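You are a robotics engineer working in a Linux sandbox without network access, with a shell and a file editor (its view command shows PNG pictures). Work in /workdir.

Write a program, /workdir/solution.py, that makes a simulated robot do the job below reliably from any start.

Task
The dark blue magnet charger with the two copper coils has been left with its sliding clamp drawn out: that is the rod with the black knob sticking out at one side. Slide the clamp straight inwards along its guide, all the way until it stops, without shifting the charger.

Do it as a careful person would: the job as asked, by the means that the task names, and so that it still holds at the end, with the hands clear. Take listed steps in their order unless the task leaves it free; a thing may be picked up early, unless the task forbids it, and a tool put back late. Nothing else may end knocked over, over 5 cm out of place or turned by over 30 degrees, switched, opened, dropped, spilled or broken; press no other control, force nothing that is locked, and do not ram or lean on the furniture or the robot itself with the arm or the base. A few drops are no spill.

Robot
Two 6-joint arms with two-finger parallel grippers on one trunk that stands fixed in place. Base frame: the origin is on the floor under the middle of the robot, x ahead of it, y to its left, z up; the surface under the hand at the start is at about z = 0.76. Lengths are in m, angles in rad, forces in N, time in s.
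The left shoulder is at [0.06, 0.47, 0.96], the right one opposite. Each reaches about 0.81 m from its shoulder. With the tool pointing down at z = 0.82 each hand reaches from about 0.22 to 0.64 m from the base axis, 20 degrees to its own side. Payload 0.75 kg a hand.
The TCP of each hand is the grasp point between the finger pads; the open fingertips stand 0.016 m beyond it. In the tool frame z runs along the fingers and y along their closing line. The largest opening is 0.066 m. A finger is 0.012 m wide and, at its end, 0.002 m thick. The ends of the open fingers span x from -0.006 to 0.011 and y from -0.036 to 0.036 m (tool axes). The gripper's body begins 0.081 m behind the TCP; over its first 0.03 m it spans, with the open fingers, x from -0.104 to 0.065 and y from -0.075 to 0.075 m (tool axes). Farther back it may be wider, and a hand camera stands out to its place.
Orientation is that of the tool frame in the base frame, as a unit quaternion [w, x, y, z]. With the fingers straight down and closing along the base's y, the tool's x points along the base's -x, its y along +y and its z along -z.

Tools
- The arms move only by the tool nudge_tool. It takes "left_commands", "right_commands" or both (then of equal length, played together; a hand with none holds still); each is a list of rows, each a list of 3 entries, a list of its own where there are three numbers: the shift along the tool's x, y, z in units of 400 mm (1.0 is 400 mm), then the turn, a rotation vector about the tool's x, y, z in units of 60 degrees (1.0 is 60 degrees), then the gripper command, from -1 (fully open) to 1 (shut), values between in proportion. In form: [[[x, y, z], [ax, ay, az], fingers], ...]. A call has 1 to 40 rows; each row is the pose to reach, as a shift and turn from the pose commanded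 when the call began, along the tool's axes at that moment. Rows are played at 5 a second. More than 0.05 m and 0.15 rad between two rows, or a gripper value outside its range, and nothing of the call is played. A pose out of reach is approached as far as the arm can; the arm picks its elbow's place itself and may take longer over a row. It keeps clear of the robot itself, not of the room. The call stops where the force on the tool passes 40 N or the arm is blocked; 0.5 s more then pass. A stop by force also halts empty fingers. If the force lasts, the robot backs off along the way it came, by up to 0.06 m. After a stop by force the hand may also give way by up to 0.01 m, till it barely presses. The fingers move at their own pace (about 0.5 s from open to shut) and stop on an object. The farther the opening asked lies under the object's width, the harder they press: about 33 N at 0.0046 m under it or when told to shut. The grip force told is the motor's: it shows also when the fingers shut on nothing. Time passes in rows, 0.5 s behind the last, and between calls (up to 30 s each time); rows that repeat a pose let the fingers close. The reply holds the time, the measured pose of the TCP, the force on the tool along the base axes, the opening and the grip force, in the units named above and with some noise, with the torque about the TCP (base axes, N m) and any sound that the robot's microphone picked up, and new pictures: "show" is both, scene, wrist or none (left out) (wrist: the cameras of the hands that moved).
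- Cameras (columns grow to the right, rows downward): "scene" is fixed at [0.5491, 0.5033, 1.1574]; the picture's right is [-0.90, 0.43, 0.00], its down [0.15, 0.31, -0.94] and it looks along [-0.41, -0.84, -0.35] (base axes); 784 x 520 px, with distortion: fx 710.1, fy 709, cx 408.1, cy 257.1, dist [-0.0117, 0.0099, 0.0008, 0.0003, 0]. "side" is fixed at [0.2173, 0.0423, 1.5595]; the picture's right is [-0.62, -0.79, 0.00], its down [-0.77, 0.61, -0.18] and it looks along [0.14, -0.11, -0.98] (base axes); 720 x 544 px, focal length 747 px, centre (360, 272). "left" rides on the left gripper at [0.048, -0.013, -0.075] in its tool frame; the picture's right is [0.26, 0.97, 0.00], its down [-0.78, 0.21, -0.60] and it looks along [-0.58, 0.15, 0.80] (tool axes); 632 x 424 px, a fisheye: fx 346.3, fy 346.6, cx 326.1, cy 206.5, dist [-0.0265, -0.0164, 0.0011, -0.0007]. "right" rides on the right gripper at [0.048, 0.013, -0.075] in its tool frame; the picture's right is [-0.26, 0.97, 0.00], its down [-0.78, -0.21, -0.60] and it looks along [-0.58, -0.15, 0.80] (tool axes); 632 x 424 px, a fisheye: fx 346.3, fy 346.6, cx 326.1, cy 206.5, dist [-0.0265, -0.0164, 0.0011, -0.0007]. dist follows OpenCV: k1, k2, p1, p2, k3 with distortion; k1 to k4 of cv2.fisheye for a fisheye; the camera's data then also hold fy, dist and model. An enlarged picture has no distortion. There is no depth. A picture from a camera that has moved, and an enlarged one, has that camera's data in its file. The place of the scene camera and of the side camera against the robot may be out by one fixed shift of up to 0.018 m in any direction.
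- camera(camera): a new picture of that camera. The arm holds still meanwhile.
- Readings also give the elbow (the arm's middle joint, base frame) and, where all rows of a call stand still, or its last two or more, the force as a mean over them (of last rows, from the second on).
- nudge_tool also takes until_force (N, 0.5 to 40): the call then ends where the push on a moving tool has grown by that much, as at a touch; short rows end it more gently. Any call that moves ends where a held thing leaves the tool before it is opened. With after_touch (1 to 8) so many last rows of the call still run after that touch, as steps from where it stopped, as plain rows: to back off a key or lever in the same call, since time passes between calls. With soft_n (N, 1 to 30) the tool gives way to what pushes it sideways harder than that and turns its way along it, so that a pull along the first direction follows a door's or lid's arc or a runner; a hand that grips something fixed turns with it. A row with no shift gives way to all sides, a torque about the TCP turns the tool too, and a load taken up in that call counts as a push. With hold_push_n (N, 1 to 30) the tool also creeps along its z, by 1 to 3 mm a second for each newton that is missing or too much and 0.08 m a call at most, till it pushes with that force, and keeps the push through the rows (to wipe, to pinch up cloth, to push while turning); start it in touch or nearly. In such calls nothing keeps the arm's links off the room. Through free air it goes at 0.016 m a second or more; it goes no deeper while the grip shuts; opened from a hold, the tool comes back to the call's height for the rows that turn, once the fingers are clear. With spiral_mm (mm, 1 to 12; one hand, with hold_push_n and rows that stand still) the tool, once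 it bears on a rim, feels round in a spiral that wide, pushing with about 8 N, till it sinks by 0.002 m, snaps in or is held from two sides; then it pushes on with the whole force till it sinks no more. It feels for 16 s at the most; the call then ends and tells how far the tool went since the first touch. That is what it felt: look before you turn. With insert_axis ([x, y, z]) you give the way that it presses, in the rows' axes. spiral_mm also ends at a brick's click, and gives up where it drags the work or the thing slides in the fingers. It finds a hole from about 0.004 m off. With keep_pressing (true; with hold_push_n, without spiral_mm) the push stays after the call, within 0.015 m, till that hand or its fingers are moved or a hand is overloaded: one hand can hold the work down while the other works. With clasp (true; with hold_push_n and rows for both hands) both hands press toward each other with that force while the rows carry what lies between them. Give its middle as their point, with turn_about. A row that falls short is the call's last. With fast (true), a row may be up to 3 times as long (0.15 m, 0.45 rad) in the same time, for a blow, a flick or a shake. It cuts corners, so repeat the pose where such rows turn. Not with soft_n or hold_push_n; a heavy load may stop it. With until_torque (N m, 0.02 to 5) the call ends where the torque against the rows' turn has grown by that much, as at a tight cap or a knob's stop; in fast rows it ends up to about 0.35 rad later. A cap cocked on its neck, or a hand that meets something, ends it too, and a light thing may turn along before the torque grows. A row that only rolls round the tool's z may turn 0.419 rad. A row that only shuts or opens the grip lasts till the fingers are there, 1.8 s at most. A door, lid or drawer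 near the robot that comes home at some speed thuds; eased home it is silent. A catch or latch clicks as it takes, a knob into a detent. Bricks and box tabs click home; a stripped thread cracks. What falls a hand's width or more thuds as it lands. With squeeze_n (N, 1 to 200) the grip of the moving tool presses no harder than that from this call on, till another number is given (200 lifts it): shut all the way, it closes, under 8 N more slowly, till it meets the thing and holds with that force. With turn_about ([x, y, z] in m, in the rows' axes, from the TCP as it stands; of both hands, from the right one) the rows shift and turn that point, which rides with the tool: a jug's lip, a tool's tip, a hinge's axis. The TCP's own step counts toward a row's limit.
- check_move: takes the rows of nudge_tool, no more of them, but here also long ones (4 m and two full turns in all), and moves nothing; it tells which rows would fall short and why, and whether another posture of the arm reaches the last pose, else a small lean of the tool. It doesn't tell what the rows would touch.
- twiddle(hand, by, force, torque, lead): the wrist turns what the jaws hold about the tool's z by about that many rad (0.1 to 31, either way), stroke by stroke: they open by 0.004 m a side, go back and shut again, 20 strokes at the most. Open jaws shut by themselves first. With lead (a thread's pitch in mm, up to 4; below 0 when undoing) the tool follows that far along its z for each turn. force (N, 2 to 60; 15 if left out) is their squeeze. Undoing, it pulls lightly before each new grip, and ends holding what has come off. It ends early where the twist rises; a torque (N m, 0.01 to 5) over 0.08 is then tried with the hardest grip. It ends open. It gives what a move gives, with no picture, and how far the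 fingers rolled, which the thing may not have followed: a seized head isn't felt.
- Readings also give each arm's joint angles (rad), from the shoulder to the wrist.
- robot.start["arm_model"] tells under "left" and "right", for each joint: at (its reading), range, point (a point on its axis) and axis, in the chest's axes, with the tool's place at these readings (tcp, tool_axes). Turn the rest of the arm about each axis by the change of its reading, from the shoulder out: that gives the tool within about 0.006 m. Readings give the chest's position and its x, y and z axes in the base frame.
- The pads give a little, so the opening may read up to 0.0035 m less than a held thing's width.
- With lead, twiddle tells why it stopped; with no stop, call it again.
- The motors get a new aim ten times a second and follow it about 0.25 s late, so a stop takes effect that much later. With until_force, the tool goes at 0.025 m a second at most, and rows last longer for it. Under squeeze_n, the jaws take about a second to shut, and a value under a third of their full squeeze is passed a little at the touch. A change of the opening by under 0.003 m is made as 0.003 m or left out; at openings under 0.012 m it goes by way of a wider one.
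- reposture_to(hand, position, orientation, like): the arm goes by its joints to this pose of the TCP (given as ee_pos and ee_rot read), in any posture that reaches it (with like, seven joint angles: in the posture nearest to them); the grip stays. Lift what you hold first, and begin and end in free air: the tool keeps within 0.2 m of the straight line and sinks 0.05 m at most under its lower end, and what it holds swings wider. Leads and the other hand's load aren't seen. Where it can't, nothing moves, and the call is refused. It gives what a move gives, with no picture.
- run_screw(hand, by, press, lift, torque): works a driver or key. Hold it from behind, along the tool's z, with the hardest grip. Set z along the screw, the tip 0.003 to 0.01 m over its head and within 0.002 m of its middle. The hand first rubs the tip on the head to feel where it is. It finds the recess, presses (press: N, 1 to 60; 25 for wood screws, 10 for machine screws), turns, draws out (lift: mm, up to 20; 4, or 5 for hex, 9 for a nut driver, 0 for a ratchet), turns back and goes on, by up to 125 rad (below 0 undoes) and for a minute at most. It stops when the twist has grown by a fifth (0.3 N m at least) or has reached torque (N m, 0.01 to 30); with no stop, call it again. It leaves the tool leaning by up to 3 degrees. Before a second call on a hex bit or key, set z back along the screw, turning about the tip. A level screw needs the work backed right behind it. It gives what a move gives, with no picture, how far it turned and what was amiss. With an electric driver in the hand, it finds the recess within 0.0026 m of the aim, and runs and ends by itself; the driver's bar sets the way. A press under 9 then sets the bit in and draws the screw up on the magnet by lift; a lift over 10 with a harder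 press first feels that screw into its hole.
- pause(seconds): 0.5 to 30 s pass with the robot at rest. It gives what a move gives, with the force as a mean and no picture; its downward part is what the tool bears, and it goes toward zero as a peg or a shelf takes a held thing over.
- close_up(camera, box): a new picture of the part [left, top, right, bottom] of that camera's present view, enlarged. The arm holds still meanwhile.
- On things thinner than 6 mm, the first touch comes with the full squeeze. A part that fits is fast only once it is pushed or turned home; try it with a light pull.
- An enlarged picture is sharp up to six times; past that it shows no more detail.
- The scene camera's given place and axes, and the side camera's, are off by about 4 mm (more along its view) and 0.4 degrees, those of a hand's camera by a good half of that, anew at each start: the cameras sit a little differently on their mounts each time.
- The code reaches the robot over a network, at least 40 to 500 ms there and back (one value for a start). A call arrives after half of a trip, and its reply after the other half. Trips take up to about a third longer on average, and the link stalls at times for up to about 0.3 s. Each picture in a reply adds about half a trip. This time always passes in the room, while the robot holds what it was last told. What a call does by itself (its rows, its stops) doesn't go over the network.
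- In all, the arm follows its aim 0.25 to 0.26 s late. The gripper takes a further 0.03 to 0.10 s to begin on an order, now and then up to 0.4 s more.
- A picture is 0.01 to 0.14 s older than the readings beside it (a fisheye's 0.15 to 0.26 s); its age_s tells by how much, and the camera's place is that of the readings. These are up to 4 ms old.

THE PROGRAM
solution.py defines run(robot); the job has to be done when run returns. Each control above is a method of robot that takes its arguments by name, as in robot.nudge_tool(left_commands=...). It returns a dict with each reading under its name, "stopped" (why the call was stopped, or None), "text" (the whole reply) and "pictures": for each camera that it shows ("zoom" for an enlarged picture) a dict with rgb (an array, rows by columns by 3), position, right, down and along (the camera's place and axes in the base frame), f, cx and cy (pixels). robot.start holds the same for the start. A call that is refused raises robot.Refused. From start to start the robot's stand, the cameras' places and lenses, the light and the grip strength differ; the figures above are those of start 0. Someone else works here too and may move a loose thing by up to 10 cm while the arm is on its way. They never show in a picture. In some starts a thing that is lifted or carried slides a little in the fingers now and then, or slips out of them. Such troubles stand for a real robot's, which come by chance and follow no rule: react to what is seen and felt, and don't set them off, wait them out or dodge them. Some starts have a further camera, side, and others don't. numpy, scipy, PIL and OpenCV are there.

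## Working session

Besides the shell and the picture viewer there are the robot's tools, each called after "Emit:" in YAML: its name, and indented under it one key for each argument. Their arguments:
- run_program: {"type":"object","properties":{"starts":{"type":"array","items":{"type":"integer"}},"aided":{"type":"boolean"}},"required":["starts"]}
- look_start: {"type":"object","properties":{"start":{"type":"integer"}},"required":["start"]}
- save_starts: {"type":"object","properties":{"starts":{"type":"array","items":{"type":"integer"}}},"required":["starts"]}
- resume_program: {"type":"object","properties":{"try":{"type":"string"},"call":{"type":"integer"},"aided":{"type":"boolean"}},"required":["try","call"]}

Start 0 reads:
time: 0.0
left_ee_pos: [0.3347, 0.115, 1.025]
left_ee_rot: [-0.004, 0.001, 1.0, 0.004]
left_wrist_force: [-0.7, 0.4, -0.9]
left_torque: [0.02, 0.01, -0.04]
left_opening: 0.066
left_grip_force: 0.0
left_joint angles: [0.913, 0.321, 0.0, 1.253, 0.002, 1.58, 0.909]
left_elbow: [0.1529, 0.3501, 1.2261]
right_ee_pos: [0.3266, -0.1367, 1.0101]
right_ee_rot: [-0.004, -0.001, 1.0, -0.005]
right_wrist_force: [-0.3, 0.1, 0.0]
right_torque: [0.02, -0.02, 0.02]
right_opening: 0.066
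right_grip_force: 0.0
right_joint angles: [0.895, 0.244, 0.0, 1.415, 0.0, 1.494, 0.894]
right_elbow: [0.141, -0.368, 1.237]
chest position: [-0.0001, -0.0001, 0.96]
chest axes: [[1.0, 0.0, 0.0], [0.0, 1.0, 0.0], [0.0, 0.0, 1.0]]
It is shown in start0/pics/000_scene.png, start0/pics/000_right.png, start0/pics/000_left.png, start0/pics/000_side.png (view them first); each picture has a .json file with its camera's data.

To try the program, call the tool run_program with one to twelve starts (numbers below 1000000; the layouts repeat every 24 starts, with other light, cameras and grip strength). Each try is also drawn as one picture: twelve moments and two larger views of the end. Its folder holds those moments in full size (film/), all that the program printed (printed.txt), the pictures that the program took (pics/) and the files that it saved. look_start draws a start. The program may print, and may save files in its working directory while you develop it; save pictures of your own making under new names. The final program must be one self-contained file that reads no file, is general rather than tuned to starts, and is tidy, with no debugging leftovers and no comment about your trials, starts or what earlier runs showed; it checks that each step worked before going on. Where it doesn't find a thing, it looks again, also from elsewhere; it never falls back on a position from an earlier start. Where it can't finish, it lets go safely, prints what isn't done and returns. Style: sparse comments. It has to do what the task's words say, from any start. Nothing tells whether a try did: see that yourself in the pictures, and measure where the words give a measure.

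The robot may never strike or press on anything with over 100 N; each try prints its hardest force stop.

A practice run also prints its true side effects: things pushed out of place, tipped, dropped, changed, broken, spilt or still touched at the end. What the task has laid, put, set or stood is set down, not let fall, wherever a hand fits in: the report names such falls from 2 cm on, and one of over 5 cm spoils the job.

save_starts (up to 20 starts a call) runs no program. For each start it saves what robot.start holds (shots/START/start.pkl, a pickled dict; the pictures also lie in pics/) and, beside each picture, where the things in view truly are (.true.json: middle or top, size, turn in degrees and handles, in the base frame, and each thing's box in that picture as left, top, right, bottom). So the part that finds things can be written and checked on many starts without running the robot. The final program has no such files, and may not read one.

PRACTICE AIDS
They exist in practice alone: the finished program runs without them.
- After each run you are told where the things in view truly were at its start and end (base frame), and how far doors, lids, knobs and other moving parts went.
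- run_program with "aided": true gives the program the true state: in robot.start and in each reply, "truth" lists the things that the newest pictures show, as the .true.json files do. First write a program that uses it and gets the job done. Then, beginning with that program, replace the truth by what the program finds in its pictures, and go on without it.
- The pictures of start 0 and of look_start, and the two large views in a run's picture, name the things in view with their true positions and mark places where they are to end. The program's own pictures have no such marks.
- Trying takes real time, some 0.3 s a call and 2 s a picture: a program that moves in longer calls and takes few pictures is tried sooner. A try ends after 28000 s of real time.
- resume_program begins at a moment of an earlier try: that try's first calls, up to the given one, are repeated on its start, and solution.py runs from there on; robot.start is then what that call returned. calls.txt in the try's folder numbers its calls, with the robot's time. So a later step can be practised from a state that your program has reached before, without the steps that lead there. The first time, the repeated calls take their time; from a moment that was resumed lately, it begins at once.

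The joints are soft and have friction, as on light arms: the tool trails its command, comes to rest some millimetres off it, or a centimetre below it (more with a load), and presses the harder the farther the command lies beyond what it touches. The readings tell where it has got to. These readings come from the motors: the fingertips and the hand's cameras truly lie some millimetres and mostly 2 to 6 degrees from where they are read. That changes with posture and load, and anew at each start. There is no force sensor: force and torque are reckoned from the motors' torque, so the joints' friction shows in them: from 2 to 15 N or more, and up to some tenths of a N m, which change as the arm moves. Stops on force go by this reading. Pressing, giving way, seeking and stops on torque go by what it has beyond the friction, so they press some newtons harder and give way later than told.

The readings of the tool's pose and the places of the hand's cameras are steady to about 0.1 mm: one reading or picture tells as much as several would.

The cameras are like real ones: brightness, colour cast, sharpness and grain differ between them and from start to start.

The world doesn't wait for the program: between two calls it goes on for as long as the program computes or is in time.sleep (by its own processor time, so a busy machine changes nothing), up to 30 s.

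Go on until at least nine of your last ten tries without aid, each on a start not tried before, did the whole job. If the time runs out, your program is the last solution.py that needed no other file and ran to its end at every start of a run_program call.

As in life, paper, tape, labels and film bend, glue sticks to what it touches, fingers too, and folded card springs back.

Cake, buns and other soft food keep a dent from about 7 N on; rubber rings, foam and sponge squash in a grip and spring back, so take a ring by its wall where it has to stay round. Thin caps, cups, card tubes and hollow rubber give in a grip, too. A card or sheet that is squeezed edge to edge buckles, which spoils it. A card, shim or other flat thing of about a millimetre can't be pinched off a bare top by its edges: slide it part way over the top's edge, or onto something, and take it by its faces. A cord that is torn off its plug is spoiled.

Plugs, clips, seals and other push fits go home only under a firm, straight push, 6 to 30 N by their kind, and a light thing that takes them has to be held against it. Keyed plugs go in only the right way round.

```bash
cd /workdir; ls -laR . | head -50; cat start0/pics/*.json
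```

```text
.:
total 16
drwxr-xr-x  4 agent agent 4096 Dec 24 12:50 .
drwxr-xr-x 22 root  root  4096 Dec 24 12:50 ..
drwxr-xr-x  2 agent agent 4096 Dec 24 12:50 pics
drwxr-xr-x  3 agent agent 4096 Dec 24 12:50 start0

./pics:
total 8
drwxr-xr-x 2 agent agent 4096 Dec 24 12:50 .
drwxr-xr-x 4 agent agent 4096 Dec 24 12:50 ..

./start0:
total 12
drwxr-xr-x 3 agent agent 4096 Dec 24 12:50 .
drwxr-xr-x 4 agent agent 4096 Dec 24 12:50 ..
drwxr-xr-x 2 agent agent 4096 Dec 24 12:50 pics

./start0/pics:
total 1672
drwxr-xr-x 2 agent agent   4096 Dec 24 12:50 .
drwxr-xr-x 3 agent agent   4096 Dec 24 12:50 ..
-rw-r--r-- 1 agent agent    273 Jan  1  1970 000_left.json
-rw-r--r-- 1 agent agent 411952 Jan  1  1970 000_left.png
-rw-r--r-- 1 agent agent    277 Jan  1  1970 000_right.json
-rw-r--r-- 1 agent agent 329676 Jan  1  1970 000_right.png
-rw-r--r-- 1 agent agent    276 Jan  1  1970 000_scene.json
-rw-r--r-- 1 agent agent 433100 Jan  1  1970 000_scene.png
-rw-r--r-- 1 agent agent    198 Jan  1  1970 000_side.json
-rw-r--r-- 1 agent agent 504884 Jan  1  1970 000_side.png
{"position": [0.288, 0.1021, 1.101], "right": [-0.2544, 0.967, 0.0101], "down": [0.7807, 0.1992, 0.5923], "along": [0.5707, 0.1586, -0.8057], "f": 346.3, "cx": 326.1, "cy": 206.5, "fy": 346.6, "dist": [-0.0265, -0.0164, 0.0011, -0.0007], "model": "fisheye", "age_s": 0.178}{"position": [0.2802, -0.1246, 1.0855], "right": [0.2553, 0.9668, -0.012], "down": [0.7803, -0.1987, 0.593], "along": [0.5709, -0.1608, -0.8051], "f": 346.3, "cx": 326.1, "cy": 206.5, "fy": 346.6, "dist": [-0.0265, -0.0164, 0.0011, -0.0007], "model": "fisheye", "age_s": 0.191}{"position": [0.5491, 0.5033, 1.1574], "right": [-0.9007, 0.4343, 0.0], "down": [0.1508, 0.3127, -0.9378], "along": [-0.4073, -0.8447, -0.3471], "f": 710.1, "cx": 408.1, "cy":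 257.1, "fy": 709.0, "dist": [-0.0117, 0.0099, 0.0008, 0.0003, 0], "model": "radial", "age_s": 0.092}{"position": [0.2173, 0.0423, 1.5595], "right": [-0.6187, -0.7857, 0.0], "down": [-0.7724, 0.6082, -0.1829], "along": [0.1437, -0.1132, -0.9831], "f": 747.3, "cx": 360.0, "cy": 272.0, "age_s": 0.09}
```

View /workdir/start0/pics/000_scene.png

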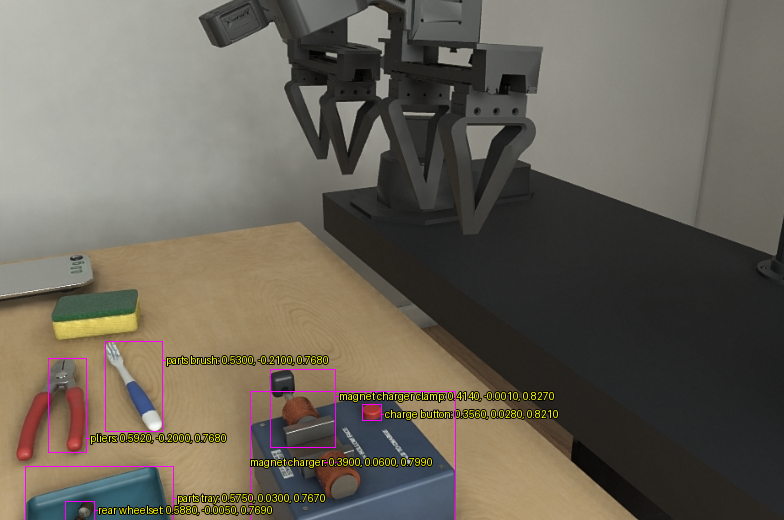

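View /workdir/start0/pics/000_right.png

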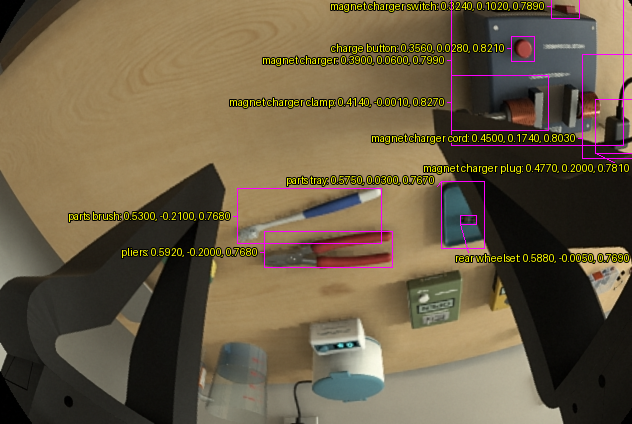

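View /workdir/start0/pics/000_left.png

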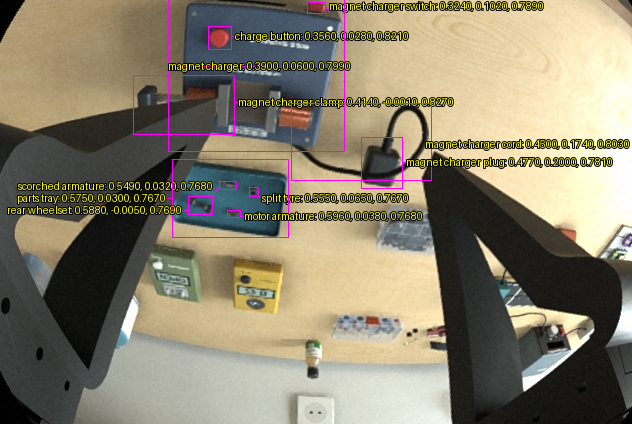

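View /workdir/start0/pics/000_side.png

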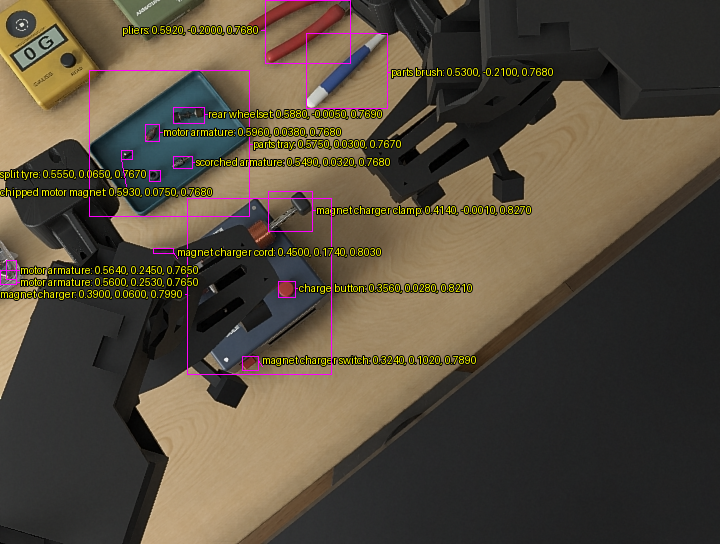

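Emit:
save_starts:
  starts: [0,1,2,3,4,5,6,7,8,9,10,11,12,13,14,15,16,17,18,19]

```text
shots/0: start.pkl, pics/000_scene.true.json, pics/000_right.true.json, pics/000_left.true.json, pics/000_side.true.json
shots/1: start.pkl, pics/000_scene.true.json, pics/000_right.true.json, pics/000_left.true.json, pics/000_side.true.json
shots/2: start.pkl, pics/000_scene.true.json, pics/000_right.true.json, pics/000_left.true.json, pics/000_side.true.json
shots/3: start.pkl, pics/000_scene.true.json, pics/000_right.true.json, pics/000_left.true.json, pics/000_side.true.json
shots/4: start.pkl, pics/000_scene.true.json, pics/000_right.true.json, pics/000_left.true.json, pics/000_side.true.json
shots/5: start.pkl, pics/000_scene.true.json, pics/000_right.true.json, pics/000_left.true.json, pics/000_side.true.json
shots/6: start.pkl, pics/000_scene.true.json, pics/000_right.true.json, pics/000_left.true.json, pics/000_side.true.json
shots/7: start.pkl, pics/000_scene.true.json, pics/000_right.true.json, pics/000_left.true.json, pics/000_side.true.json
shots/8: start.pkl, pics/000_scene.true.json, pics/000_right.true.json, pics/000_left.true.json, pics/000_side.true.json
shots/9: start.pkl, pics/000_scene.true.json, pics/000_right.true.json, pics/000_left.true.json, pics/000_side.true.json
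shots/10: start.pkl, pics/000_scene.true.json, pics/000_right.true.json, pics/000_left.true.json, pics/000_side.true.json
shots/11: start.pkl, pics/000_scene.true.json, pics/000_right.true.json, pics/000_left.true.json, pics/000_side.true.json
shots/12: start.pkl, pics/000_scene.true.json, pics/000_right.true.json, pics/000_left.true.json, pics/000_side.true.json
shots/13: start.pkl, pics/000_scene.true.json, pics/000_right.true.json, pics/000_left.true.json, pics/000_side.true.json
shots/14: start.pkl, pics/000_scene.true.json, pics/000_right.true.json, pics/000_left.true.json, pics/000_side.true.json
shots/15: start.pkl, pics/000_scene.true.json, pics/000_right.true.json, pics/000_left.true.json, pics/000_side.true.json
shots/16: start.pkl, pics/000_scene.true.json, pics/000_right.true.json, pics/000_left.true.json, pics/000_side.true.json
shots/17: start.pkl, pics/000_scene.true.json, pics/000_right.true.json, pics/000_left.true.json, pics/000_side.true.json
shots/18: start.pkl, pics/000_scene.true.json, pics/000_right.true.json, pics/000_left.true.json, pics/000_side.true.json
shots/19: start.pkl, pics/000_scene.true.json, pics/000_right.true.json, pics/000_left.true.json, pics/000_side.true.json
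```

Emit:
save_starts:
  starts: [20,21,22,23,24,25,26,27,28,29,30,31,32,33,34,35,36,37,38,39]

```text
shots/20: start.pkl, pics/000_scene.true.json, pics/000_right.true.json, pics/000_left.true.json, pics/000_side.true.json
shots/21: start.pkl, pics/000_scene.true.json, pics/000_right.true.json, pics/000_left.true.json, pics/000_side.true.json
shots/22: start.pkl, pics/000_scene.true.json, pics/000_right.true.json, pics/000_left.true.json, pics/000_side.true.json
shots/23: start.pkl, pics/000_scene.true.json, pics/000_right.true.json, pics/000_left.true.json, pics/000_side.true.json
shots/24: start.pkl, pics/000_scene.true.json, pics/000_right.true.json, pics/000_left.true.json, pics/000_side.true.json
shots/25: start.pkl, pics/000_scene.true.json, pics/000_right.true.json, pics/000_left.true.json, pics/000_side.true.json
shots/26: start.pkl, pics/000_scene.true.json, pics/000_right.true.json, pics/000_left.true.json, pics/000_side.true.json
shots/27: start.pkl, pics/000_scene.true.json, pics/000_right.true.json, pics/000_left.true.json, pics/000_side.true.json
shots/28: start.pkl, pics/000_scene.true.json, pics/000_right.true.json, pics/000_left.true.json, pics/000_side.true.json
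shots/29: start.pkl, pics/000_scene.true.json, pics/000_right.true.json, pics/000_left.true.json, pics/000_side.true.json
shots/30: start.pkl, pics/000_scene.true.json, pics/000_right.true.json, pics/000_left.true.json, pics/000_side.true.json
shots/31: start.pkl, pics/000_scene.true.json, pics/000_right.true.json, pics/000_left.true.json, pics/000_side.true.json
shots/32: start.pkl, pics/000_scene.true.json, pics/000_right.true.json, pics/000_left.true.json, pics/000_side.true.json
shots/33: start.pkl, pics/000_scene.true.json, pics/000_right.true.json, pics/000_left.true.json, pics/000_side.true.json
shots/34: start.pkl, pics/000_scene.true.json, pics/000_right.true.json, pics/000_left.true.json, pics/000_side.true.json
shots/35: start.pkl, pics/000_scene.true.json, pics/000_right.true.json, pics/000_left.true.json, pics/000_side.true.json
shots/36: start.pkl, pics/000_scene.true.json, pics/000_right.true.json, pics/000_left.true.json, pics/000_side.true.json
shots/37: start.pkl, pics/000_scene.true.json, pics/000_right.true.json, pics/000_left.true.json, pics/000_side.true.json
shots/38: start.pkl, pics/000_scene.true.json, pics/000_right.true.json, pics/000_left.true.json, pics/000_side.true.json
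shots/39: start.pkl, pics/000_scene.true.json, pics/000_right.true.json, pics/000_left.true.json, pics/000_side.true.json
```

```bash
cd /workdir; ls shots/0 shots/0/pics; cat shots/0/pics/000_left.true.json; echo; python3 -c "
import pickle
s=pickle.load(open('shots/0/start.pkl','rb'))
for k,v in s.items():
    if k=='pictures':
        for c,p in v.items(): print(c,{a:(b if a!='rgb' else b.shape) for a,b in p.items()})
    else: print(k,':',v)
"; nproc; free -g; python3 -V; pip list 2>/dev/null
```

```text
shots/0:
pics
start.pkl

shots/0/pics:
000_left.json
000_left.png
000_left.true.json
000_right.json
000_right.png
000_right.true.json
000_scene.json
000_scene.png
000_scene.true.json
000_side.json
000_side.png
000_side.true.json
{"time_s": 0.0, "things": [{"name": "magnet charger clamp", "centre": [0.414, -0.001, 0.827], "handles": [[0.414, -0.035, 0.832]], "moves": "slides", "axis": [0.0, 1.0, 0.0], "now": 0.0, "shut_open": [0.03, 0.0], "box": [133, 75, 234, 134]}, {"name": "charge button", "centre": [0.356, 0.028, 0.821], "handles": [[0.356, 0.028, 0.824]], "moves": "slides", "axis": [0.0, 0.0, -1.0], "now": -0.0, "shut_open": [0.0, 0.003], "box": [208, 26, 231, 49]}, {"name": "magnet charger switch", "centre": [0.324, 0.102, 0.789], "handles": [[0.321, 0.102, 0.789]], "moves": "turns", "axis": [0.0, -1.0, 0.0], "pivot": [0.327, 0.102, 0.79], "now": 8.0, "shut_open": [8.0, -8.0], "box": [307, 2, 325, 13]}, {"name": "magnet charger", "centre": [0.39, 0.06, 0.799], "size": [0.13, 0.124, 0.079], "yaw": -90.0, "tilt": 0, "foot_top_z": [0.76, 0.839], "box": [168, -13, 344, 151]}, {"name": "magnet charger cord", "centre": [0.45, 0.174, 0.803], "corners": [[0.495, 0.132, 0.774], [0.424, 0.212, 0.843], [0.393, 0.208, 0.821], [0.456, 0.09, 0.78]], "top_z": 0.843, "box": [291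, 103, 431, 180]}, {"name": "magnet charger plug", "centre": [0.477, 0.2, 0.781], "size": [0.036, 0.04, 0.043], "yaw": -90.0, "tilt": 7, "foot_top_z": [0.758, 0.805], "box": [361, 137, 402, 188]}, {"name": "parts brush", "centre": [0.53, -0.21, 0.768], "size": [0.19, 0.015, 0.017], "yaw": -82.0, "tilt": 0, "foot_top_z": [0.76, 0.777], "handles": [[0.525, -0.172, 0.764]]}, {"name": "split tyre", "centre": [0.555, 0.065, 0.767], "size": [0.011, 0.011, 0.006], "yaw": -90.0, "tilt": 0, "foot_top_z": [0.764, 0.77], "box": [249, 187, 258, 196]}, {"name": "scorched armature", "centre": [0.549, 0.032, 0.768], "size": [0.023, 0.009, 0.009], "yaw": -98.0, "tilt": 15, "foot_top_z": [0.763, 0.773], "box": [219, 181, 236, 189]}, {"name": "pliers", "centre": [0.592, -0.2, 0.768], "size": [0.173, 0.04, 0.016], "yaw": -96.0, "tilt": 1, "foot_top_z": [0.758, 0.777], "handles": [[0.604, -0.161, 0.767]]}, {"name": "parts tray", "centre": [0.575, 0.03, 0.767], "size": [0.15, 0.1, 0.014], "yaw": -90.0, "tilt": 0, "foot_top_z": [0.76, 0.774], "box": [172, 159, 288, 237]}, {"name": "chipped motor magnet", "centre": [0.593, 0.075, 0.768], "size": [0.009, 0.004, 0.008], "yaw": -90.0, "tilt": 0, "foot_top_z": [0.764, 0.771]}, {"name": "motor armature", "centre": [0.596, 0.038, 0.768], "size": [0.023, 0.009, 0.009], "yaw": -70.0, "tilt": 15, "foot_top_z": [0.763, 0.773], "box": [227, 210, 240, 217]}, {"name": "motor armature", "centre": [0.564, 0.245, 0.765], "size": [0.023, 0.009, 0.009], "yaw": 165.0, "tilt": 45, "foot_top_z": [0.759, 0.771]}, {"name": "motor armature", "centre": [0.56, 0.253, 0.765], "size": [0.023, 0.009, 0.009], "yaw": -165.0, "tilt": 59, "foot_top_z": [0.759, 0.771]}, {"name": "rear wheelset", "centre": [0.588, -0.005, 0.769], "size": [0.032, 0.011, 0.011], "yaw": -115.0, "tilt":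 11, "foot_top_z": [0.763, 0.776], "box": [188, 196, 212, 214]}]}
stopped : None
text : time: 0.0
left_ee_pos: [0.3347, 0.115, 1.025]
left_ee_rot: [-0.004, 0.001, 1.0, 0.004]
left_wrist_force: [-0.7, 0.4, -0.9]
left_torque: [0.02, 0.01, -0.04]
left_opening: 0.066
left_grip_force: 0.0
left_joint angles: [0.913, 0.321, 0.0, 1.253, 0.002, 1.58, 0.909]
left_elbow: [0.1529, 0.3501, 1.2261]
right_ee_pos: [0.3266, -0.1367, 1.0101]
right_ee_rot: [-0.004, -0.001, 1.0, -0.005]
right_wrist_force: [-0.3, 0.1, 0.0]
right_torque: [0.02, -0.02, 0.02]
right_opening: 0.066
right_grip_force: 0.0
right_joint angles: [0.895, 0.244, 0.0, 1.415, 0.0, 1.494, 0.894]
right_elbow: [0.141, -0.368, 1.237]
chest position: [-0.0001, -0.0001, 0.96]
chest axes: [[1.0, 0.0, 0.0], [0.0, 1.0, 0.0], [0.0, 0.0, 1.0]]
time : 0.0
left_ee_pos : [0.3347, 0.115, 1.025]
left_ee_rot : [-0.004, 0.001, 1.0, 0.004]
left_wrist_force : [-0.7, 0.4, -0.9]
left_torque : [0.02, 0.01, -0.04]
left_opening : 0.066
left_grip_force : 0.0
left_joint angles : [0.913, 0.321, 0.0, 1.253, 0.002, 1.58, 0.909]
left_elbow : [0.1529, 0.3501, 1.2261]
right_ee_pos : [0.3266, -0.1367, 1.0101]
right_ee_rot : [-0.004, -0.001, 1.0, -0.005]
right_wrist_force : [-0.3, 0.1, 0.0]
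right_torque : [0.02, -0.02, 0.02]
right_opening : 0.066
right_grip_force : 0.0
right_joint angles : [0.895, 0.244, 0.0, 1.415, 0.0, 1.494, 0.894]
right_elbow : [0.141, -0.368, 1.237]
chest position : [-0.0001, -0.0001, 0.96]
chest axes : [[1.0, 0.0, 0.0], [0.0, 1.0, 0.0], [0.0, 0.0, 1.0]]
scene {'position': array([0.5491, 0.5033, 1.1574]), 'right': array([-0.9007,  0.4343,  0.    ]), 'down': array([ 0.1508,  0.3127, -0.9378]), 'along': array([-0.4073, -0.8447, -0.3471]), 'f': 710.1, 'cx': 408.1, 'cy': 257.1, 'fy': 709.0, 'dist': array([-0.0117,  0.0099,  0.0008,  0.0003,  0.    ]), 'model': 'radial', 'age_s': 0.092, 'rgb': (520, 784, 3)}
right {'position': array([ 0.2802, -0.1246,  1.0855]), 'right': array([ 0.2553,  0.9668, -0.012 ]), 'down': array([ 0.7803, -0.1987,  0.593 ]), 'along': array([ 0.5709, -0.1608, -0.8051]), 'f': 346.3, 'cx': 326.1, 'cy': 206.5, 'fy': 346.6, 'dist': array([-0.0265, -0.0164,  0.0011, -0.0007]), 'model': 'fisheye', 'age_s': 0.191, 'rgb': (424, 632, 3)}
left {'position': array([0.288 , 0.1021, 1.101 ]), 'right': array([-0.2544,  0.967 ,  0.0101]), 'down': array([0.7807, 0.1992, 0.5923]), 'along': array([ 0.5707,  0.1586, -0.8057]), 'f': 346.3, 'cx': 326.1, 'cy': 206.5, 'fy': 346.6, 'dist': array([-0.0265, -0.0164,  0.0011, -0.0007]), 'model': 'fisheye', 'age_s': 0.178, 'rgb': (424, 632, 3)}
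side {'position': array([0.2173, 0.0423, 1.5595]), 'right': array([-0.6187, -0.7857,  0.    ]), 'down': array([-0.7724,  0.6082, -0.1829]), 'along': array([ 0.1437, -0.1132, -0.9831]), 'f': 747.3, 'cx': 360.0, 'cy': 272.0, 'age_s': 0.09, 'rgb': (544, 720, 3)}
arm_model : {'left': {'at': [0.91211, 0.32166, 0.0, 1.25262, 0.00105, 1.5797, 0.91019], 'range': [[-3.05433, 3.05433], [-1.81514, 1.22173], [0.0, 0.0], [0.03491, 3.10669], [-3.05433, 3.05433], [-1.8326, 2.19911], [-3.05433, 3.05433]], 'point': [[0.06, 0.47, -0.0481], [0.06, 0.47, 0.0], [0.06, 0.47, 0.0], [0.1526, 0.3503, 0.2658], [0.2751, 0.1921, 0.2651], [0.3363, 0.1131, 0.2647], [0.3354, 0.114, 0.16]], 'axis': [[0.0, 0.0, -1.0], [0.7908, 0.6121, 0.0], [0.0, 0.0, 0.0], [0.7908, 0.6121, 0.0], [-0.6121, 0.7908, 0.0035], [0.7908, 0.6121, -0.001], [0.0084, -0.0092, 0.9999]], 'slides': [False, False, False, False, False, False, False], 'tcp': [0.3347, 0.1149, 0.065], 'tool_axes': [[-1.0, 0.0011, 0.0077], [0.0012, 1.0, 0.0092], [-0.0076, 0.0092, -0.9999]]}, 'right': {'at': [0.8957, 0.24435, 0.0, 1.41564, 0.00017, 1.49453, 0.89361], 'range': [[-3.05433, 3.05433], [-1.81514, 1.22173], [0.0, 0.0], [0.03491, 3.10669], [-3.05433, 3.05433], [-1.8326, 2.19911], [-3.05433, 3.05433]], 'point': [[0.06, -0.47, -0.048], [0.06, -0.47, 0.0], [0.06, -0.47, 0.0], [0.1415, -0.3682, 0.2767], [0.266, -0.2127, 0.2589], [0.3282, -0.135, 0.2499], [0.3273, -0.136, 0.1452]], 'axis': [[0.0, 0.0, 1.0], [-0.7807, 0.625, 0.0], [0.0, 0.0, 0.0], [-0.7807, 0.625, 0.0], [0.6225, 0.7776, -0.0891], [-0.7806, 0.625, 0.0002], [-0.0082, -0.0099, -0.9999]], 'slides': [False, False, False, False, False, False, False], 'tcp': [0.3266, -0.1369, 0.0502], 'tool_axes': [[-1.0, -0.0012, 0.0075], [-0.0013, 1.0, -0.0099], [-0.0074, -0.0099, -0.9999]]}}
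2
               total        used        free      shared  buff/cache   available
Mem:               3           0           3           0           0           3
Swap:              0           0           0
Python 3.13.15
```

```bash
cd /workdir; python3 -c "
import pickle,json,glob
for i in range(40):
    s=pickle.load(open(f'shots/{i}/start.pkl','rb'))
    T={}
    for f in glob.glob(f'shots/{i}/pics/*.true.json'):
        d=json.load(open(f))
        if i==0 and 'left' in f: print(type(d))
        for t in (d if isinstance(d,list) else d.get('things',d)):
            T[t['name']]=t
    c=T.get('magnet charger'); k=T.get('magnet charger clamp')
    print(i, list(s['pictures']), {a:b for a,b in c.items() if a not in('name','box')} if c else None, {a:b for a,b in k.items() if a not in('name','box')} if k else None)
"
```

```text
<class 'dict'>
0 ['scene', 'right', 'left', 'side'] {'centre': [0.39, 0.06, 0.799], 'size': [0.13, 0.124, 0.079], 'yaw': -90.0, 'tilt': 0, 'foot_top_z': [0.76, 0.839]} {'centre': [0.414, -0.001, 0.827], 'handles': [[0.414, -0.035, 0.832]], 'moves': 'slides', 'axis': [0.0, 1.0, 0.0], 'now': 0.0, 'shut_open': [0.03, 0.0]}
1 ['scene', 'right', 'left', 'side'] {'centre': [0.39, 0.16, 0.799], 'size': [0.13, 0.124, 0.079], 'yaw': -90.0, 'tilt': 0, 'foot_top_z': [0.76, 0.839]} {'centre': [0.414, 0.099, 0.827], 'handles': [[0.414, 0.065, 0.832]], 'moves': 'slides', 'axis': [0.0, 1.0, 0.0], 'now': 0.0, 'shut_open': [0.03, 0.0]}
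2 ['scene', 'right', 'left', 'side'] {'centre': [0.39, 0.11, 0.799], 'size': [0.13, 0.124, 0.079], 'yaw': -90.0, 'tilt': 0, 'foot_top_z': [0.76, 0.839]} {'centre': [0.414, 0.049, 0.827], 'handles': [[0.414, 0.015, 0.832]], 'moves': 'slides', 'axis': [0.0, 1.0, 0.0], 'now': 0.0, 'shut_open': [0.03, 0.0]}
3 ['scene', 'right', 'left', 'side'] {'centre': [0.39, 0.06, 0.799], 'size': [0.13, 0.124, 0.079], 'yaw': -90.0, 'tilt': 0, 'foot_top_z': [0.76, 0.839]} {'centre': [0.414, -0.001, 0.827], 'handles': [[0.414, -0.035, 0.832]], 'moves': 'slides', 'axis': [0.0, 1.0, 0.0], 'now': 0.0, 'shut_open': [0.03, 0.0]}
4 ['scene', 'right', 'left', 'side'] {'centre': [0.39, 0.16, 0.799], 'size': [0.13, 0.124, 0.079], 'yaw': -90.0, 'tilt': 0, 'foot_top_z': [0.76, 0.839]} {'centre': [0.414, 0.099, 0.827], 'handles': [[0.414, 0.065, 0.832]], 'moves': 'slides', 'axis': [0.0, 1.0, 0.0], 'now': 0.0, 'shut_open': [0.03, 0.0]}
5 ['scene', 'right', 'left', 'side'] {'centre': [0.39, 0.11, 0.799], 'size': [0.13, 0.124, 0.079], 'yaw': -90.0, 'tilt': 0, 'foot_top_z': [0.76, 0.839]} {'centre': [0.414, 0.049, 0.827], 'handles': [[0.414, 0.015, 0.832]], 'moves': 'slides', 'axis': [0.0, 1.0, 0.0], 'now': 0.0, 'shut_open': [0.03, 0.0]}
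6 ['scene', 'right', 'left', 'side'] {'centre': [0.39, 0.06, 0.799], 'size': [0.13, 0.124, 0.079], 'yaw': -90.0, 'tilt': 0, 'foot_top_z': [0.76, 0.839]} {'centre': [0.414, -0.001, 0.827], 'handles': [[0.414, -0.035, 0.832]], 'moves': 'slides', 'axis': [0.0, 1.0, 0.0], 'now': 0.0, 'shut_open': [0.03, 0.0]}
7 ['scene', 'right', 'left', 'side'] {'centre': [0.39, 0.16, 0.799], 'size': [0.13, 0.124, 0.079], 'yaw': -90.0, 'tilt': 0, 'foot_top_z': [0.76, 0.839]} {'centre': [0.414, 0.099, 0.827], 'handles': [[0.414, 0.065, 0.832]], 'moves': 'slides', 'axis': [0.0, 1.0, 0.0], 'now': 0.0, 'shut_open': [0.03, 0.0]}
8 ['scene', 'right', 'left', 'side'] {'centre': [0.39, 0.11, 0.799], 'size': [0.13, 0.124, 0.079], 'yaw': -90.0, 'tilt': 0, 'foot_top_z': [0.76, 0.839]} {'centre': [0.414, 0.049, 0.827], 'handles': [[0.414, 0.015, 0.832]], 'moves': 'slides', 'axis': [0.0, 1.0, 0.0], 'now': 0.0, 'shut_open': [0.03, 0.0]}
9 ['scene', 'right', 'left', 'side'] {'centre': [0.39, 0.06, 0.799], 'size': [0.13, 0.124, 0.079], 'yaw': -90.0, 'tilt': 0, 'foot_top_z': [0.76, 0.839]} {'centre': [0.414, -0.001, 0.827], 'handles': [[0.414, -0.035, 0.832]], 'moves': 'slides', 'axis': [0.0, 1.0, 0.0], 'now': 0.0, 'shut_open': [0.03, 0.0]}
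10 ['scene', 'right', 'left', 'side'] {'centre': [0.39, 0.16, 0.799], 'size': [0.13, 0.124, 0.079], 'yaw': -90.0, 'tilt': 0, 'foot_top_z': [0.76, 0.839]} {'centre': [0.414, 0.099, 0.827], 'handles': [[0.414, 0.065, 0.832]], 'moves': 'slides', 'axis': [0.0, 1.0, 0.0], 'now': 0.0, 'shut_open': [0.03, 0.0]}
11 ['scene', 'right', 'left', 'side'] {'centre': [0.39, 0.11, 0.799], 'size': [0.13, 0.124, 0.079], 'yaw': -90.0, 'tilt': 0, 'foot_top_z': [0.76, 0.839]} {'centre': [0.414, 0.049, 0.827], 'handles': [[0.414, 0.015, 0.832]], 'moves': 'slides', 'axis': [0.0, 1.0, 0.0], 'now': 0.0, 'shut_open': [0.03, 0.0]}
12 ['scene', 'right', 'left', 'side'] {'centre': [0.39, 0.16, 0.799], 'size': [0.13, 0.124, 0.079], 'yaw': -90.0, 'tilt': 0, 'foot_top_z': [0.76, 0.839]} {'centre': [0.414, 0.099, 0.827], 'handles': [[0.414, 0.065, 0.832]], 'moves': 'slides', 'axis': [0.0, 1.0, 0.0], 'now': 0.0, 'shut_open': [0.03, 0.0]}
13 ['scene', 'right', 'left', 'side'] {'centre': [0.39, 0.11, 0.799], 'size': [0.13, 0.124, 0.079], 'yaw': -90.0, 'tilt': 0, 'foot_top_z': [0.76, 0.839]} {'centre': [0.414, 0.049, 0.827], 'handles': [[0.414, 0.015, 0.832]], 'moves': 'slides', 'axis': [0.0, 1.0, 0.0], 'now': 0.0, 'shut_open': [0.03, 0.0]}
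14 ['scene', 'right', 'left', 'side'] {'centre': [0.39, 0.16, 0.799], 'size': [0.13, 0.124, 0.079], 'yaw': -90.0, 'tilt': 0, 'foot_top_z': [0.76, 0.839]} {'centre': [0.414, 0.099, 0.827], 'handles': [[0.414, 0.065, 0.832]], 'moves': 'slides', 'axis': [0.0, 1.0, 0.0], 'now': 0.0, 'shut_open': [0.03, 0.0]}
15 ['scene', 'right', 'left', 'side'] {'centre': [0.39, 0.11, 0.799], 'size': [0.13, 0.124, 0.079], 'yaw': -90.0, 'tilt': 0, 'foot_top_z': [0.76, 0.839]} {'centre': [0.414, 0.049, 0.827], 'handles': [[0.414, 0.015, 0.832]], 'moves': 'slides', 'axis': [0.0, 1.0, 0.0], 'now': 0.0, 'shut_open': [0.03, 0.0]}
16 ['scene', 'right', 'left', 'side'] {'centre': [0.39, 0.16, 0.799], 'size': [0.13, 0.124, 0.079], 'yaw': -90.0, 'tilt': 0, 'foot_top_z': [0.76, 0.839]} {'centre': [0.414, 0.099, 0.827], 'handles': [[0.414, 0.065, 0.832]], 'moves': 'slides', 'axis': [0.0, 1.0, 0.0], 'now': 0.0, 'shut_open': [0.03, 0.0]}
17 ['scene', 'right', 'left', 'side'] {'centre': [0.39, 0.11, 0.799], 'size': [0.13, 0.124, 0.079], 'yaw': -90.0, 'tilt': 0, 'foot_top_z': [0.76, 0.839]} {'centre': [0.414, 0.049, 0.827], 'handles': [[0.414, 0.015, 0.832]], 'moves': 'slides', 'axis': [0.0, 1.0, 0.0], 'now': 0.0, 'shut_open': [0.03, 0.0]}
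18 ['scene', 'right', 'left', 'side'] {'centre': [0.39, 0.11, 0.799], 'size': [0.13, 0.124, 0.079], 'yaw': -90.0, 'tilt': 0, 'foot_top_z': [0.76, 0.839]} {'centre': [0.414, 0.049, 0.827], 'handles': [[0.414, 0.015, 0.832]], 'moves': 'slides', 'axis': [0.0, 1.0, 0.0], 'now': 0.0, 'shut_open': [0.03, 0.0]}
19 ['scene', 'right', 'left', 'side'] {'centre': [0.39, 0.11, 0.799], 'size': [0.13, 0.124, 0.079], 'yaw': -90.0, 'tilt': 0, 'foot_top_z': [0.76, 0.839]} {'centre': [0.414, 0.049, 0.827], 'handles': [[0.414, 0.015, 0.832]], 'moves': 'slides', 'axis': [0.0, 1.0, 0.0], 'now': 0.0, 'shut_open': [0.03, 0.0]}
20 ['scene', 'right', 'left', 'side'] {'centre': [0.39, 0.11, 0.799], 'size': [0.13, 0.124, 0.079], 'yaw': -90.0, 'tilt': 0, 'foot_top_z': [0.76, 0.839]} {'centre': [0.414, 0.049, 0.827], 'handles': [[0.414, 0.015, 0.832]], 'moves': 'slides', 'axis': [0.0, 1.0, 0.0], 'now': 0.0, 'shut_open': [0.03, 0.0]}
21 ['scene', 'right', 'left', 'side'] {'centre': [0.39, 0.11, 0.799], 'size': [0.13, 0.124, 0.079], 'yaw': -90.0, 'tilt': 0, 'foot_top_z': [0.76, 0.839]} {'centre': [0.414, 0.049, 0.827], 'handles': [[0.414, 0.015, 0.832]], 'moves': 'slides', 'axis': [0.0, 1.0, 0.0], 'now': 0.0, 'shut_open': [0.03, 0.0]}
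22 ['scene', 'right', 'left', 'side'] {'centre': [0.39, 0.11, 0.799], 'size': [0.13, 0.124, 0.079], 'yaw': -90.0, 'tilt': 0, 'foot_top_z': [0.76, 0.839]} {'centre': [0.414, 0.049, 0.827], 'handles': [[0.414, 0.015, 0.832]], 'moves': 'slides', 'axis': [0.0, 1.0, 0.0], 'now': 0.0, 'shut_open': [0.03, 0.0]}
23 ['scene', 'right', 'left', 'side'] {'centre': [0.39, 0.11, 0.799], 'size': [0.13, 0.124, 0.079], 'yaw': -90.0, 'tilt': 0, 'foot_top_z': [0.76, 0.839]} {'centre': [0.414, 0.049, 0.827], 'handles': [[0.414, 0.015, 0.832]], 'moves': 'slides', 'axis': [0.0, 1.0, 0.0], 'now': 0.0, 'shut_open': [0.03, 0.0]}
24 ['scene', 'right', 'left', 'side'] {'centre': [0.39, 0.06, 0.799], 'size': [0.13, 0.124, 0.079], 'yaw': -90.0, 'tilt': 0, 'foot_top_z': [0.76, 0.839]} {'centre': [0.414, -0.001, 0.827], 'handles': [[0.414, -0.035, 0.832]], 'moves': 'slides', 'axis': [0.0, 1.0, 0.0], 'now': 0.0, 'shut_open': [0.03, 0.0]}
25 ['scene', 'right', 'left', 'side'] {'centre': [0.39, 0.16, 0.799], 'size': [0.13, 0.124, 0.079], 'yaw': -90.0, 'tilt': 0, 'foot_top_z': [0.76, 0.839]} {'centre': [0.414, 0.099, 0.827], 'handles': [[0.414, 0.065, 0.832]], 'moves': 'slides', 'axis': [0.0, 1.0, 0.0], 'now': 0.0, 'shut_open': [0.03, 0.0]}
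26 ['scene', 'right', 'left', 'side'] {'centre': [0.39, 0.11, 0.799], 'size': [0.13, 0.124, 0.079], 'yaw': -90.0, 'tilt': 0, 'foot_top_z': [0.76, 0.839]} {'centre': [0.414, 0.049, 0.827], 'handles': [[0.414, 0.015, 0.832]], 'moves': 'slides', 'axis': [0.0, 1.0, 0.0], 'now': 0.0, 'shut_open': [0.03, 0.0]}
27 ['scene', 'right', 'left', 'side'] {'centre': [0.39, 0.06, 0.799], 'size': [0.13, 0.124, 0.079], 'yaw': -90.0, 'tilt': 0, 'foot_top_z': [0.76, 0.839]} {'centre': [0.414, -0.001, 0.827], 'handles': [[0.414, -0.035, 0.832]], 'moves': 'slides', 'axis': [0.0, 1.0, 0.0], 'now': 0.0, 'shut_open': [0.03, 0.0]}
28 ['scene', 'right', 'left', 'side'] None {'centre': [0.414, 0.099, 0.827], 'handles': [[0.414, 0.065, 0.832]], 'moves': 'slides', 'axis': [0.0, 1.0, 0.0], 'now': 0.0, 'shut_open': [0.03, 0.0]}
29 ['scene', 'right', 'left', 'side'] {'centre': [0.39, 0.11, 0.799], 'size': [0.13, 0.124, 0.079], 'yaw': -90.0, 'tilt': 0, 'foot_top_z': [0.76, 0.839]} {'centre': [0.414, 0.049, 0.827], 'handles': [[0.414, 0.015, 0.832]], 'moves': 'slides', 'axis': [0.0, 1.0, 0.0], 'now': 0.0, 'shut_open': [0.03, 0.0]}
30 ['scene', 'right', 'left', 'side'] {'centre': [0.39, 0.06, 0.799], 'size': [0.13, 0.124, 0.079], 'yaw': -90.0, 'tilt': 0, 'foot_top_z': [0.76, 0.839]} {'centre': [0.414, -0.001, 0.827], 'handles': [[0.414, -0.035, 0.832]], 'moves': 'slides', 'axis': [0.0, 1.0, 0.0], 'now': 0.0, 'shut_open': [0.03, 0.0]}
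31 ['scene', 'right', 'left', 'side'] {'centre': [0.39, 0.16, 0.799], 'size': [0.13, 0.124, 0.079], 'yaw': -90.0, 'tilt': 0, 'foot_top_z': [0.76, 0.839]} {'centre': [0.414, 0.099, 0.827], 'handles': [[0.414, 0.065, 0.832]], 'moves': 'slides', 'axis': [0.0, 1.0, 0.0], 'now': 0.0, 'shut_open': [0.03, 0.0]}
32 ['scene', 'right', 'left', 'side'] {'centre': [0.39, 0.11, 0.799], 'size': [0.13, 0.124, 0.079], 'yaw': -90.0, 'tilt': 0, 'foot_top_z': [0.76, 0.839]} {'centre': [0.414, 0.049, 0.827], 'handles': [[0.414, 0.015, 0.832]], 'moves': 'slides', 'axis': [0.0, 1.0, 0.0], 'now': 0.0, 'shut_open': [0.03, 0.0]}
33 ['scene', 'right', 'left', 'side'] {'centre': [0.39, 0.06, 0.799], 'size': [0.13, 0.124, 0.079], 'yaw': -90.0, 'tilt': 0, 'foot_top_z': [0.76, 0.839]} {'centre': [0.414, -0.001, 0.827], 'handles': [[0.414, -0.035, 0.832]], 'moves': 'slides', 'axis': [0.0, 1.0, 0.0], 'now': 0.0, 'shut_open': [0.03, 0.0]}
34 ['scene', 'right', 'left', 'side'] {'centre': [0.39, 0.16, 0.799], 'size': [0.13, 0.124, 0.079], 'yaw': -90.0, 'tilt': 0, 'foot_top_z': [0.76, 0.839]} {'centre': [0.414, 0.099, 0.827], 'handles': [[0.414, 0.065, 0.832]], 'moves': 'slides', 'axis': [0.0, 1.0, 0.0], 'now': 0.0, 'shut_open': [0.03, 0.0]}
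35 ['scene', 'right', 'left', 'side'] {'centre': [0.39, 0.11, 0.799], 'size': [0.13, 0.124, 0.079], 'yaw': -90.0, 'tilt': 0, 'foot_top_z': [0.76, 0.839]} {'centre': [0.414, 0.049, 0.827], 'handles': [[0.414, 0.015, 0.832]], 'moves': 'slides', 'axis': [0.0, 1.0, 0.0], 'now': 0.0, 'shut_open': [0.03, 0.0]}
36 ['scene', 'right', 'left', 'side'] {'centre': [0.39, 0.16, 0.799], 'size': [0.13, 0.124, 0.079], 'yaw': -90.0, 'tilt': 0, 'foot_top_z': [0.76, 0.839]} {'centre': [0.414, 0.099, 0.827], 'handles': [[0.414, 0.065, 0.832]], 'moves': 'slides', 'axis': [0.0, 1.0, 0.0], 'now': 0.0, 'shut_open': [0.03, 0.0]}
37 ['scene', 'right', 'left', 'side'] {'centre': [0.39, 0.11, 0.799], 'size': [0.13, 0.124, 0.079], 'yaw': -90.0, 'tilt': 0, 'foot_top_z': [0.76, 0.839]} {'centre': [0.414, 0.049, 0.827], 'handles': [[0.414, 0.015, 0.832]], 'moves': 'slides', 'axis': [0.0, 1.0, 0.0], 'now': 0.0, 'shut_open': [0.03, 0.0]}
38 ['scene', 'right', 'left', 'side'] {'centre': [0.39, 0.16, 0.799], 'size': [0.13, 0.124, 0.079], 'yaw': -90.0, 'tilt': 0, 'foot_top_z': [0.76, 0.839]} {'centre': [0.414, 0.099, 0.827], 'handles': [[0.414, 0.065, 0.832]], 'moves': 'slides', 'axis': [0.0, 1.0, 0.0], 'now': 0.0, 'shut_open': [0.03, 0.0]}
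39 ['scene', 'right', 'left', 'side'] {'centre': [0.39, 0.11, 0.799], 'size': [0.13, 0.124, 0.079], 'yaw': -90.0, 'tilt': 0, 'foot_top_z': [0.76, 0.839]} {'centre': [0.414, 0.049, 0.827], 'handles': [[0.414, 0.015, 0.832]], 'moves': 'slides', 'axis': [0.0, 1.0, 0.0], 'now': 0.0, 'shut_open': [0.03, 0.0]}
```

```bash
cd /workdir; mkdir -p dev; cat > dev/sheet.py <<'E'
import sys,pickle,numpy as np,cv2
cam=sys.argv[1]; ids=[int(a) for a in sys.argv[3:]]
ims=[]
for i in ids:
    s=pickle.load(open(f'shots/{i}/start.pkl','rb'))
    im=cv2.resize(s['pictures'][cam]['rgb'],(400,280),interpolation=cv2.INTER_AREA)[:,:,::-1].copy()
    cv2.putText(im,str(i),(5,20),0,0.7,(0,255,255),2); ims.append(im)
while len(ims)%4: ims.append(np.zeros_like(ims[0]))
cv2.imwrite(sys.argv[2],np.vstack([np.hstack(ims[i:i+4]) for i in range(0,len(ims),4)]))
E
python3 dev/sheet.py scene dev/a.png $(seq 0 15); python3 dev/sheet.py left dev/b.png $(seq 0 15); python3 dev/sheet.py right dev/c.png $(seq 0 15);  python3 dev/sheet.py side dev/d.png $(seq 0 15); python3 -c "
import numpy,scipy,cv2,PIL;print(numpy.__version__,scipy.__version__,cv2.__version__,PIL.__version__)"; which gcc g++ cc
```

```text
2.3.5 1.16.1 4.12.0 12.3.0which: no gcc in (/usr/local/sbin:/usr/local/bin:/usr/sbin:/usr/bin:/sbin:/bin)
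which: no g++ in (/usr/local/sbin:/usr/local/bin:/usr/sbin:/usr/bin:/sbin:/bin)
which: no cc in (/usr/local/sbin:/usr/local/bin:/usr/sbin:/usr/bin:/sbin:/bin)
```

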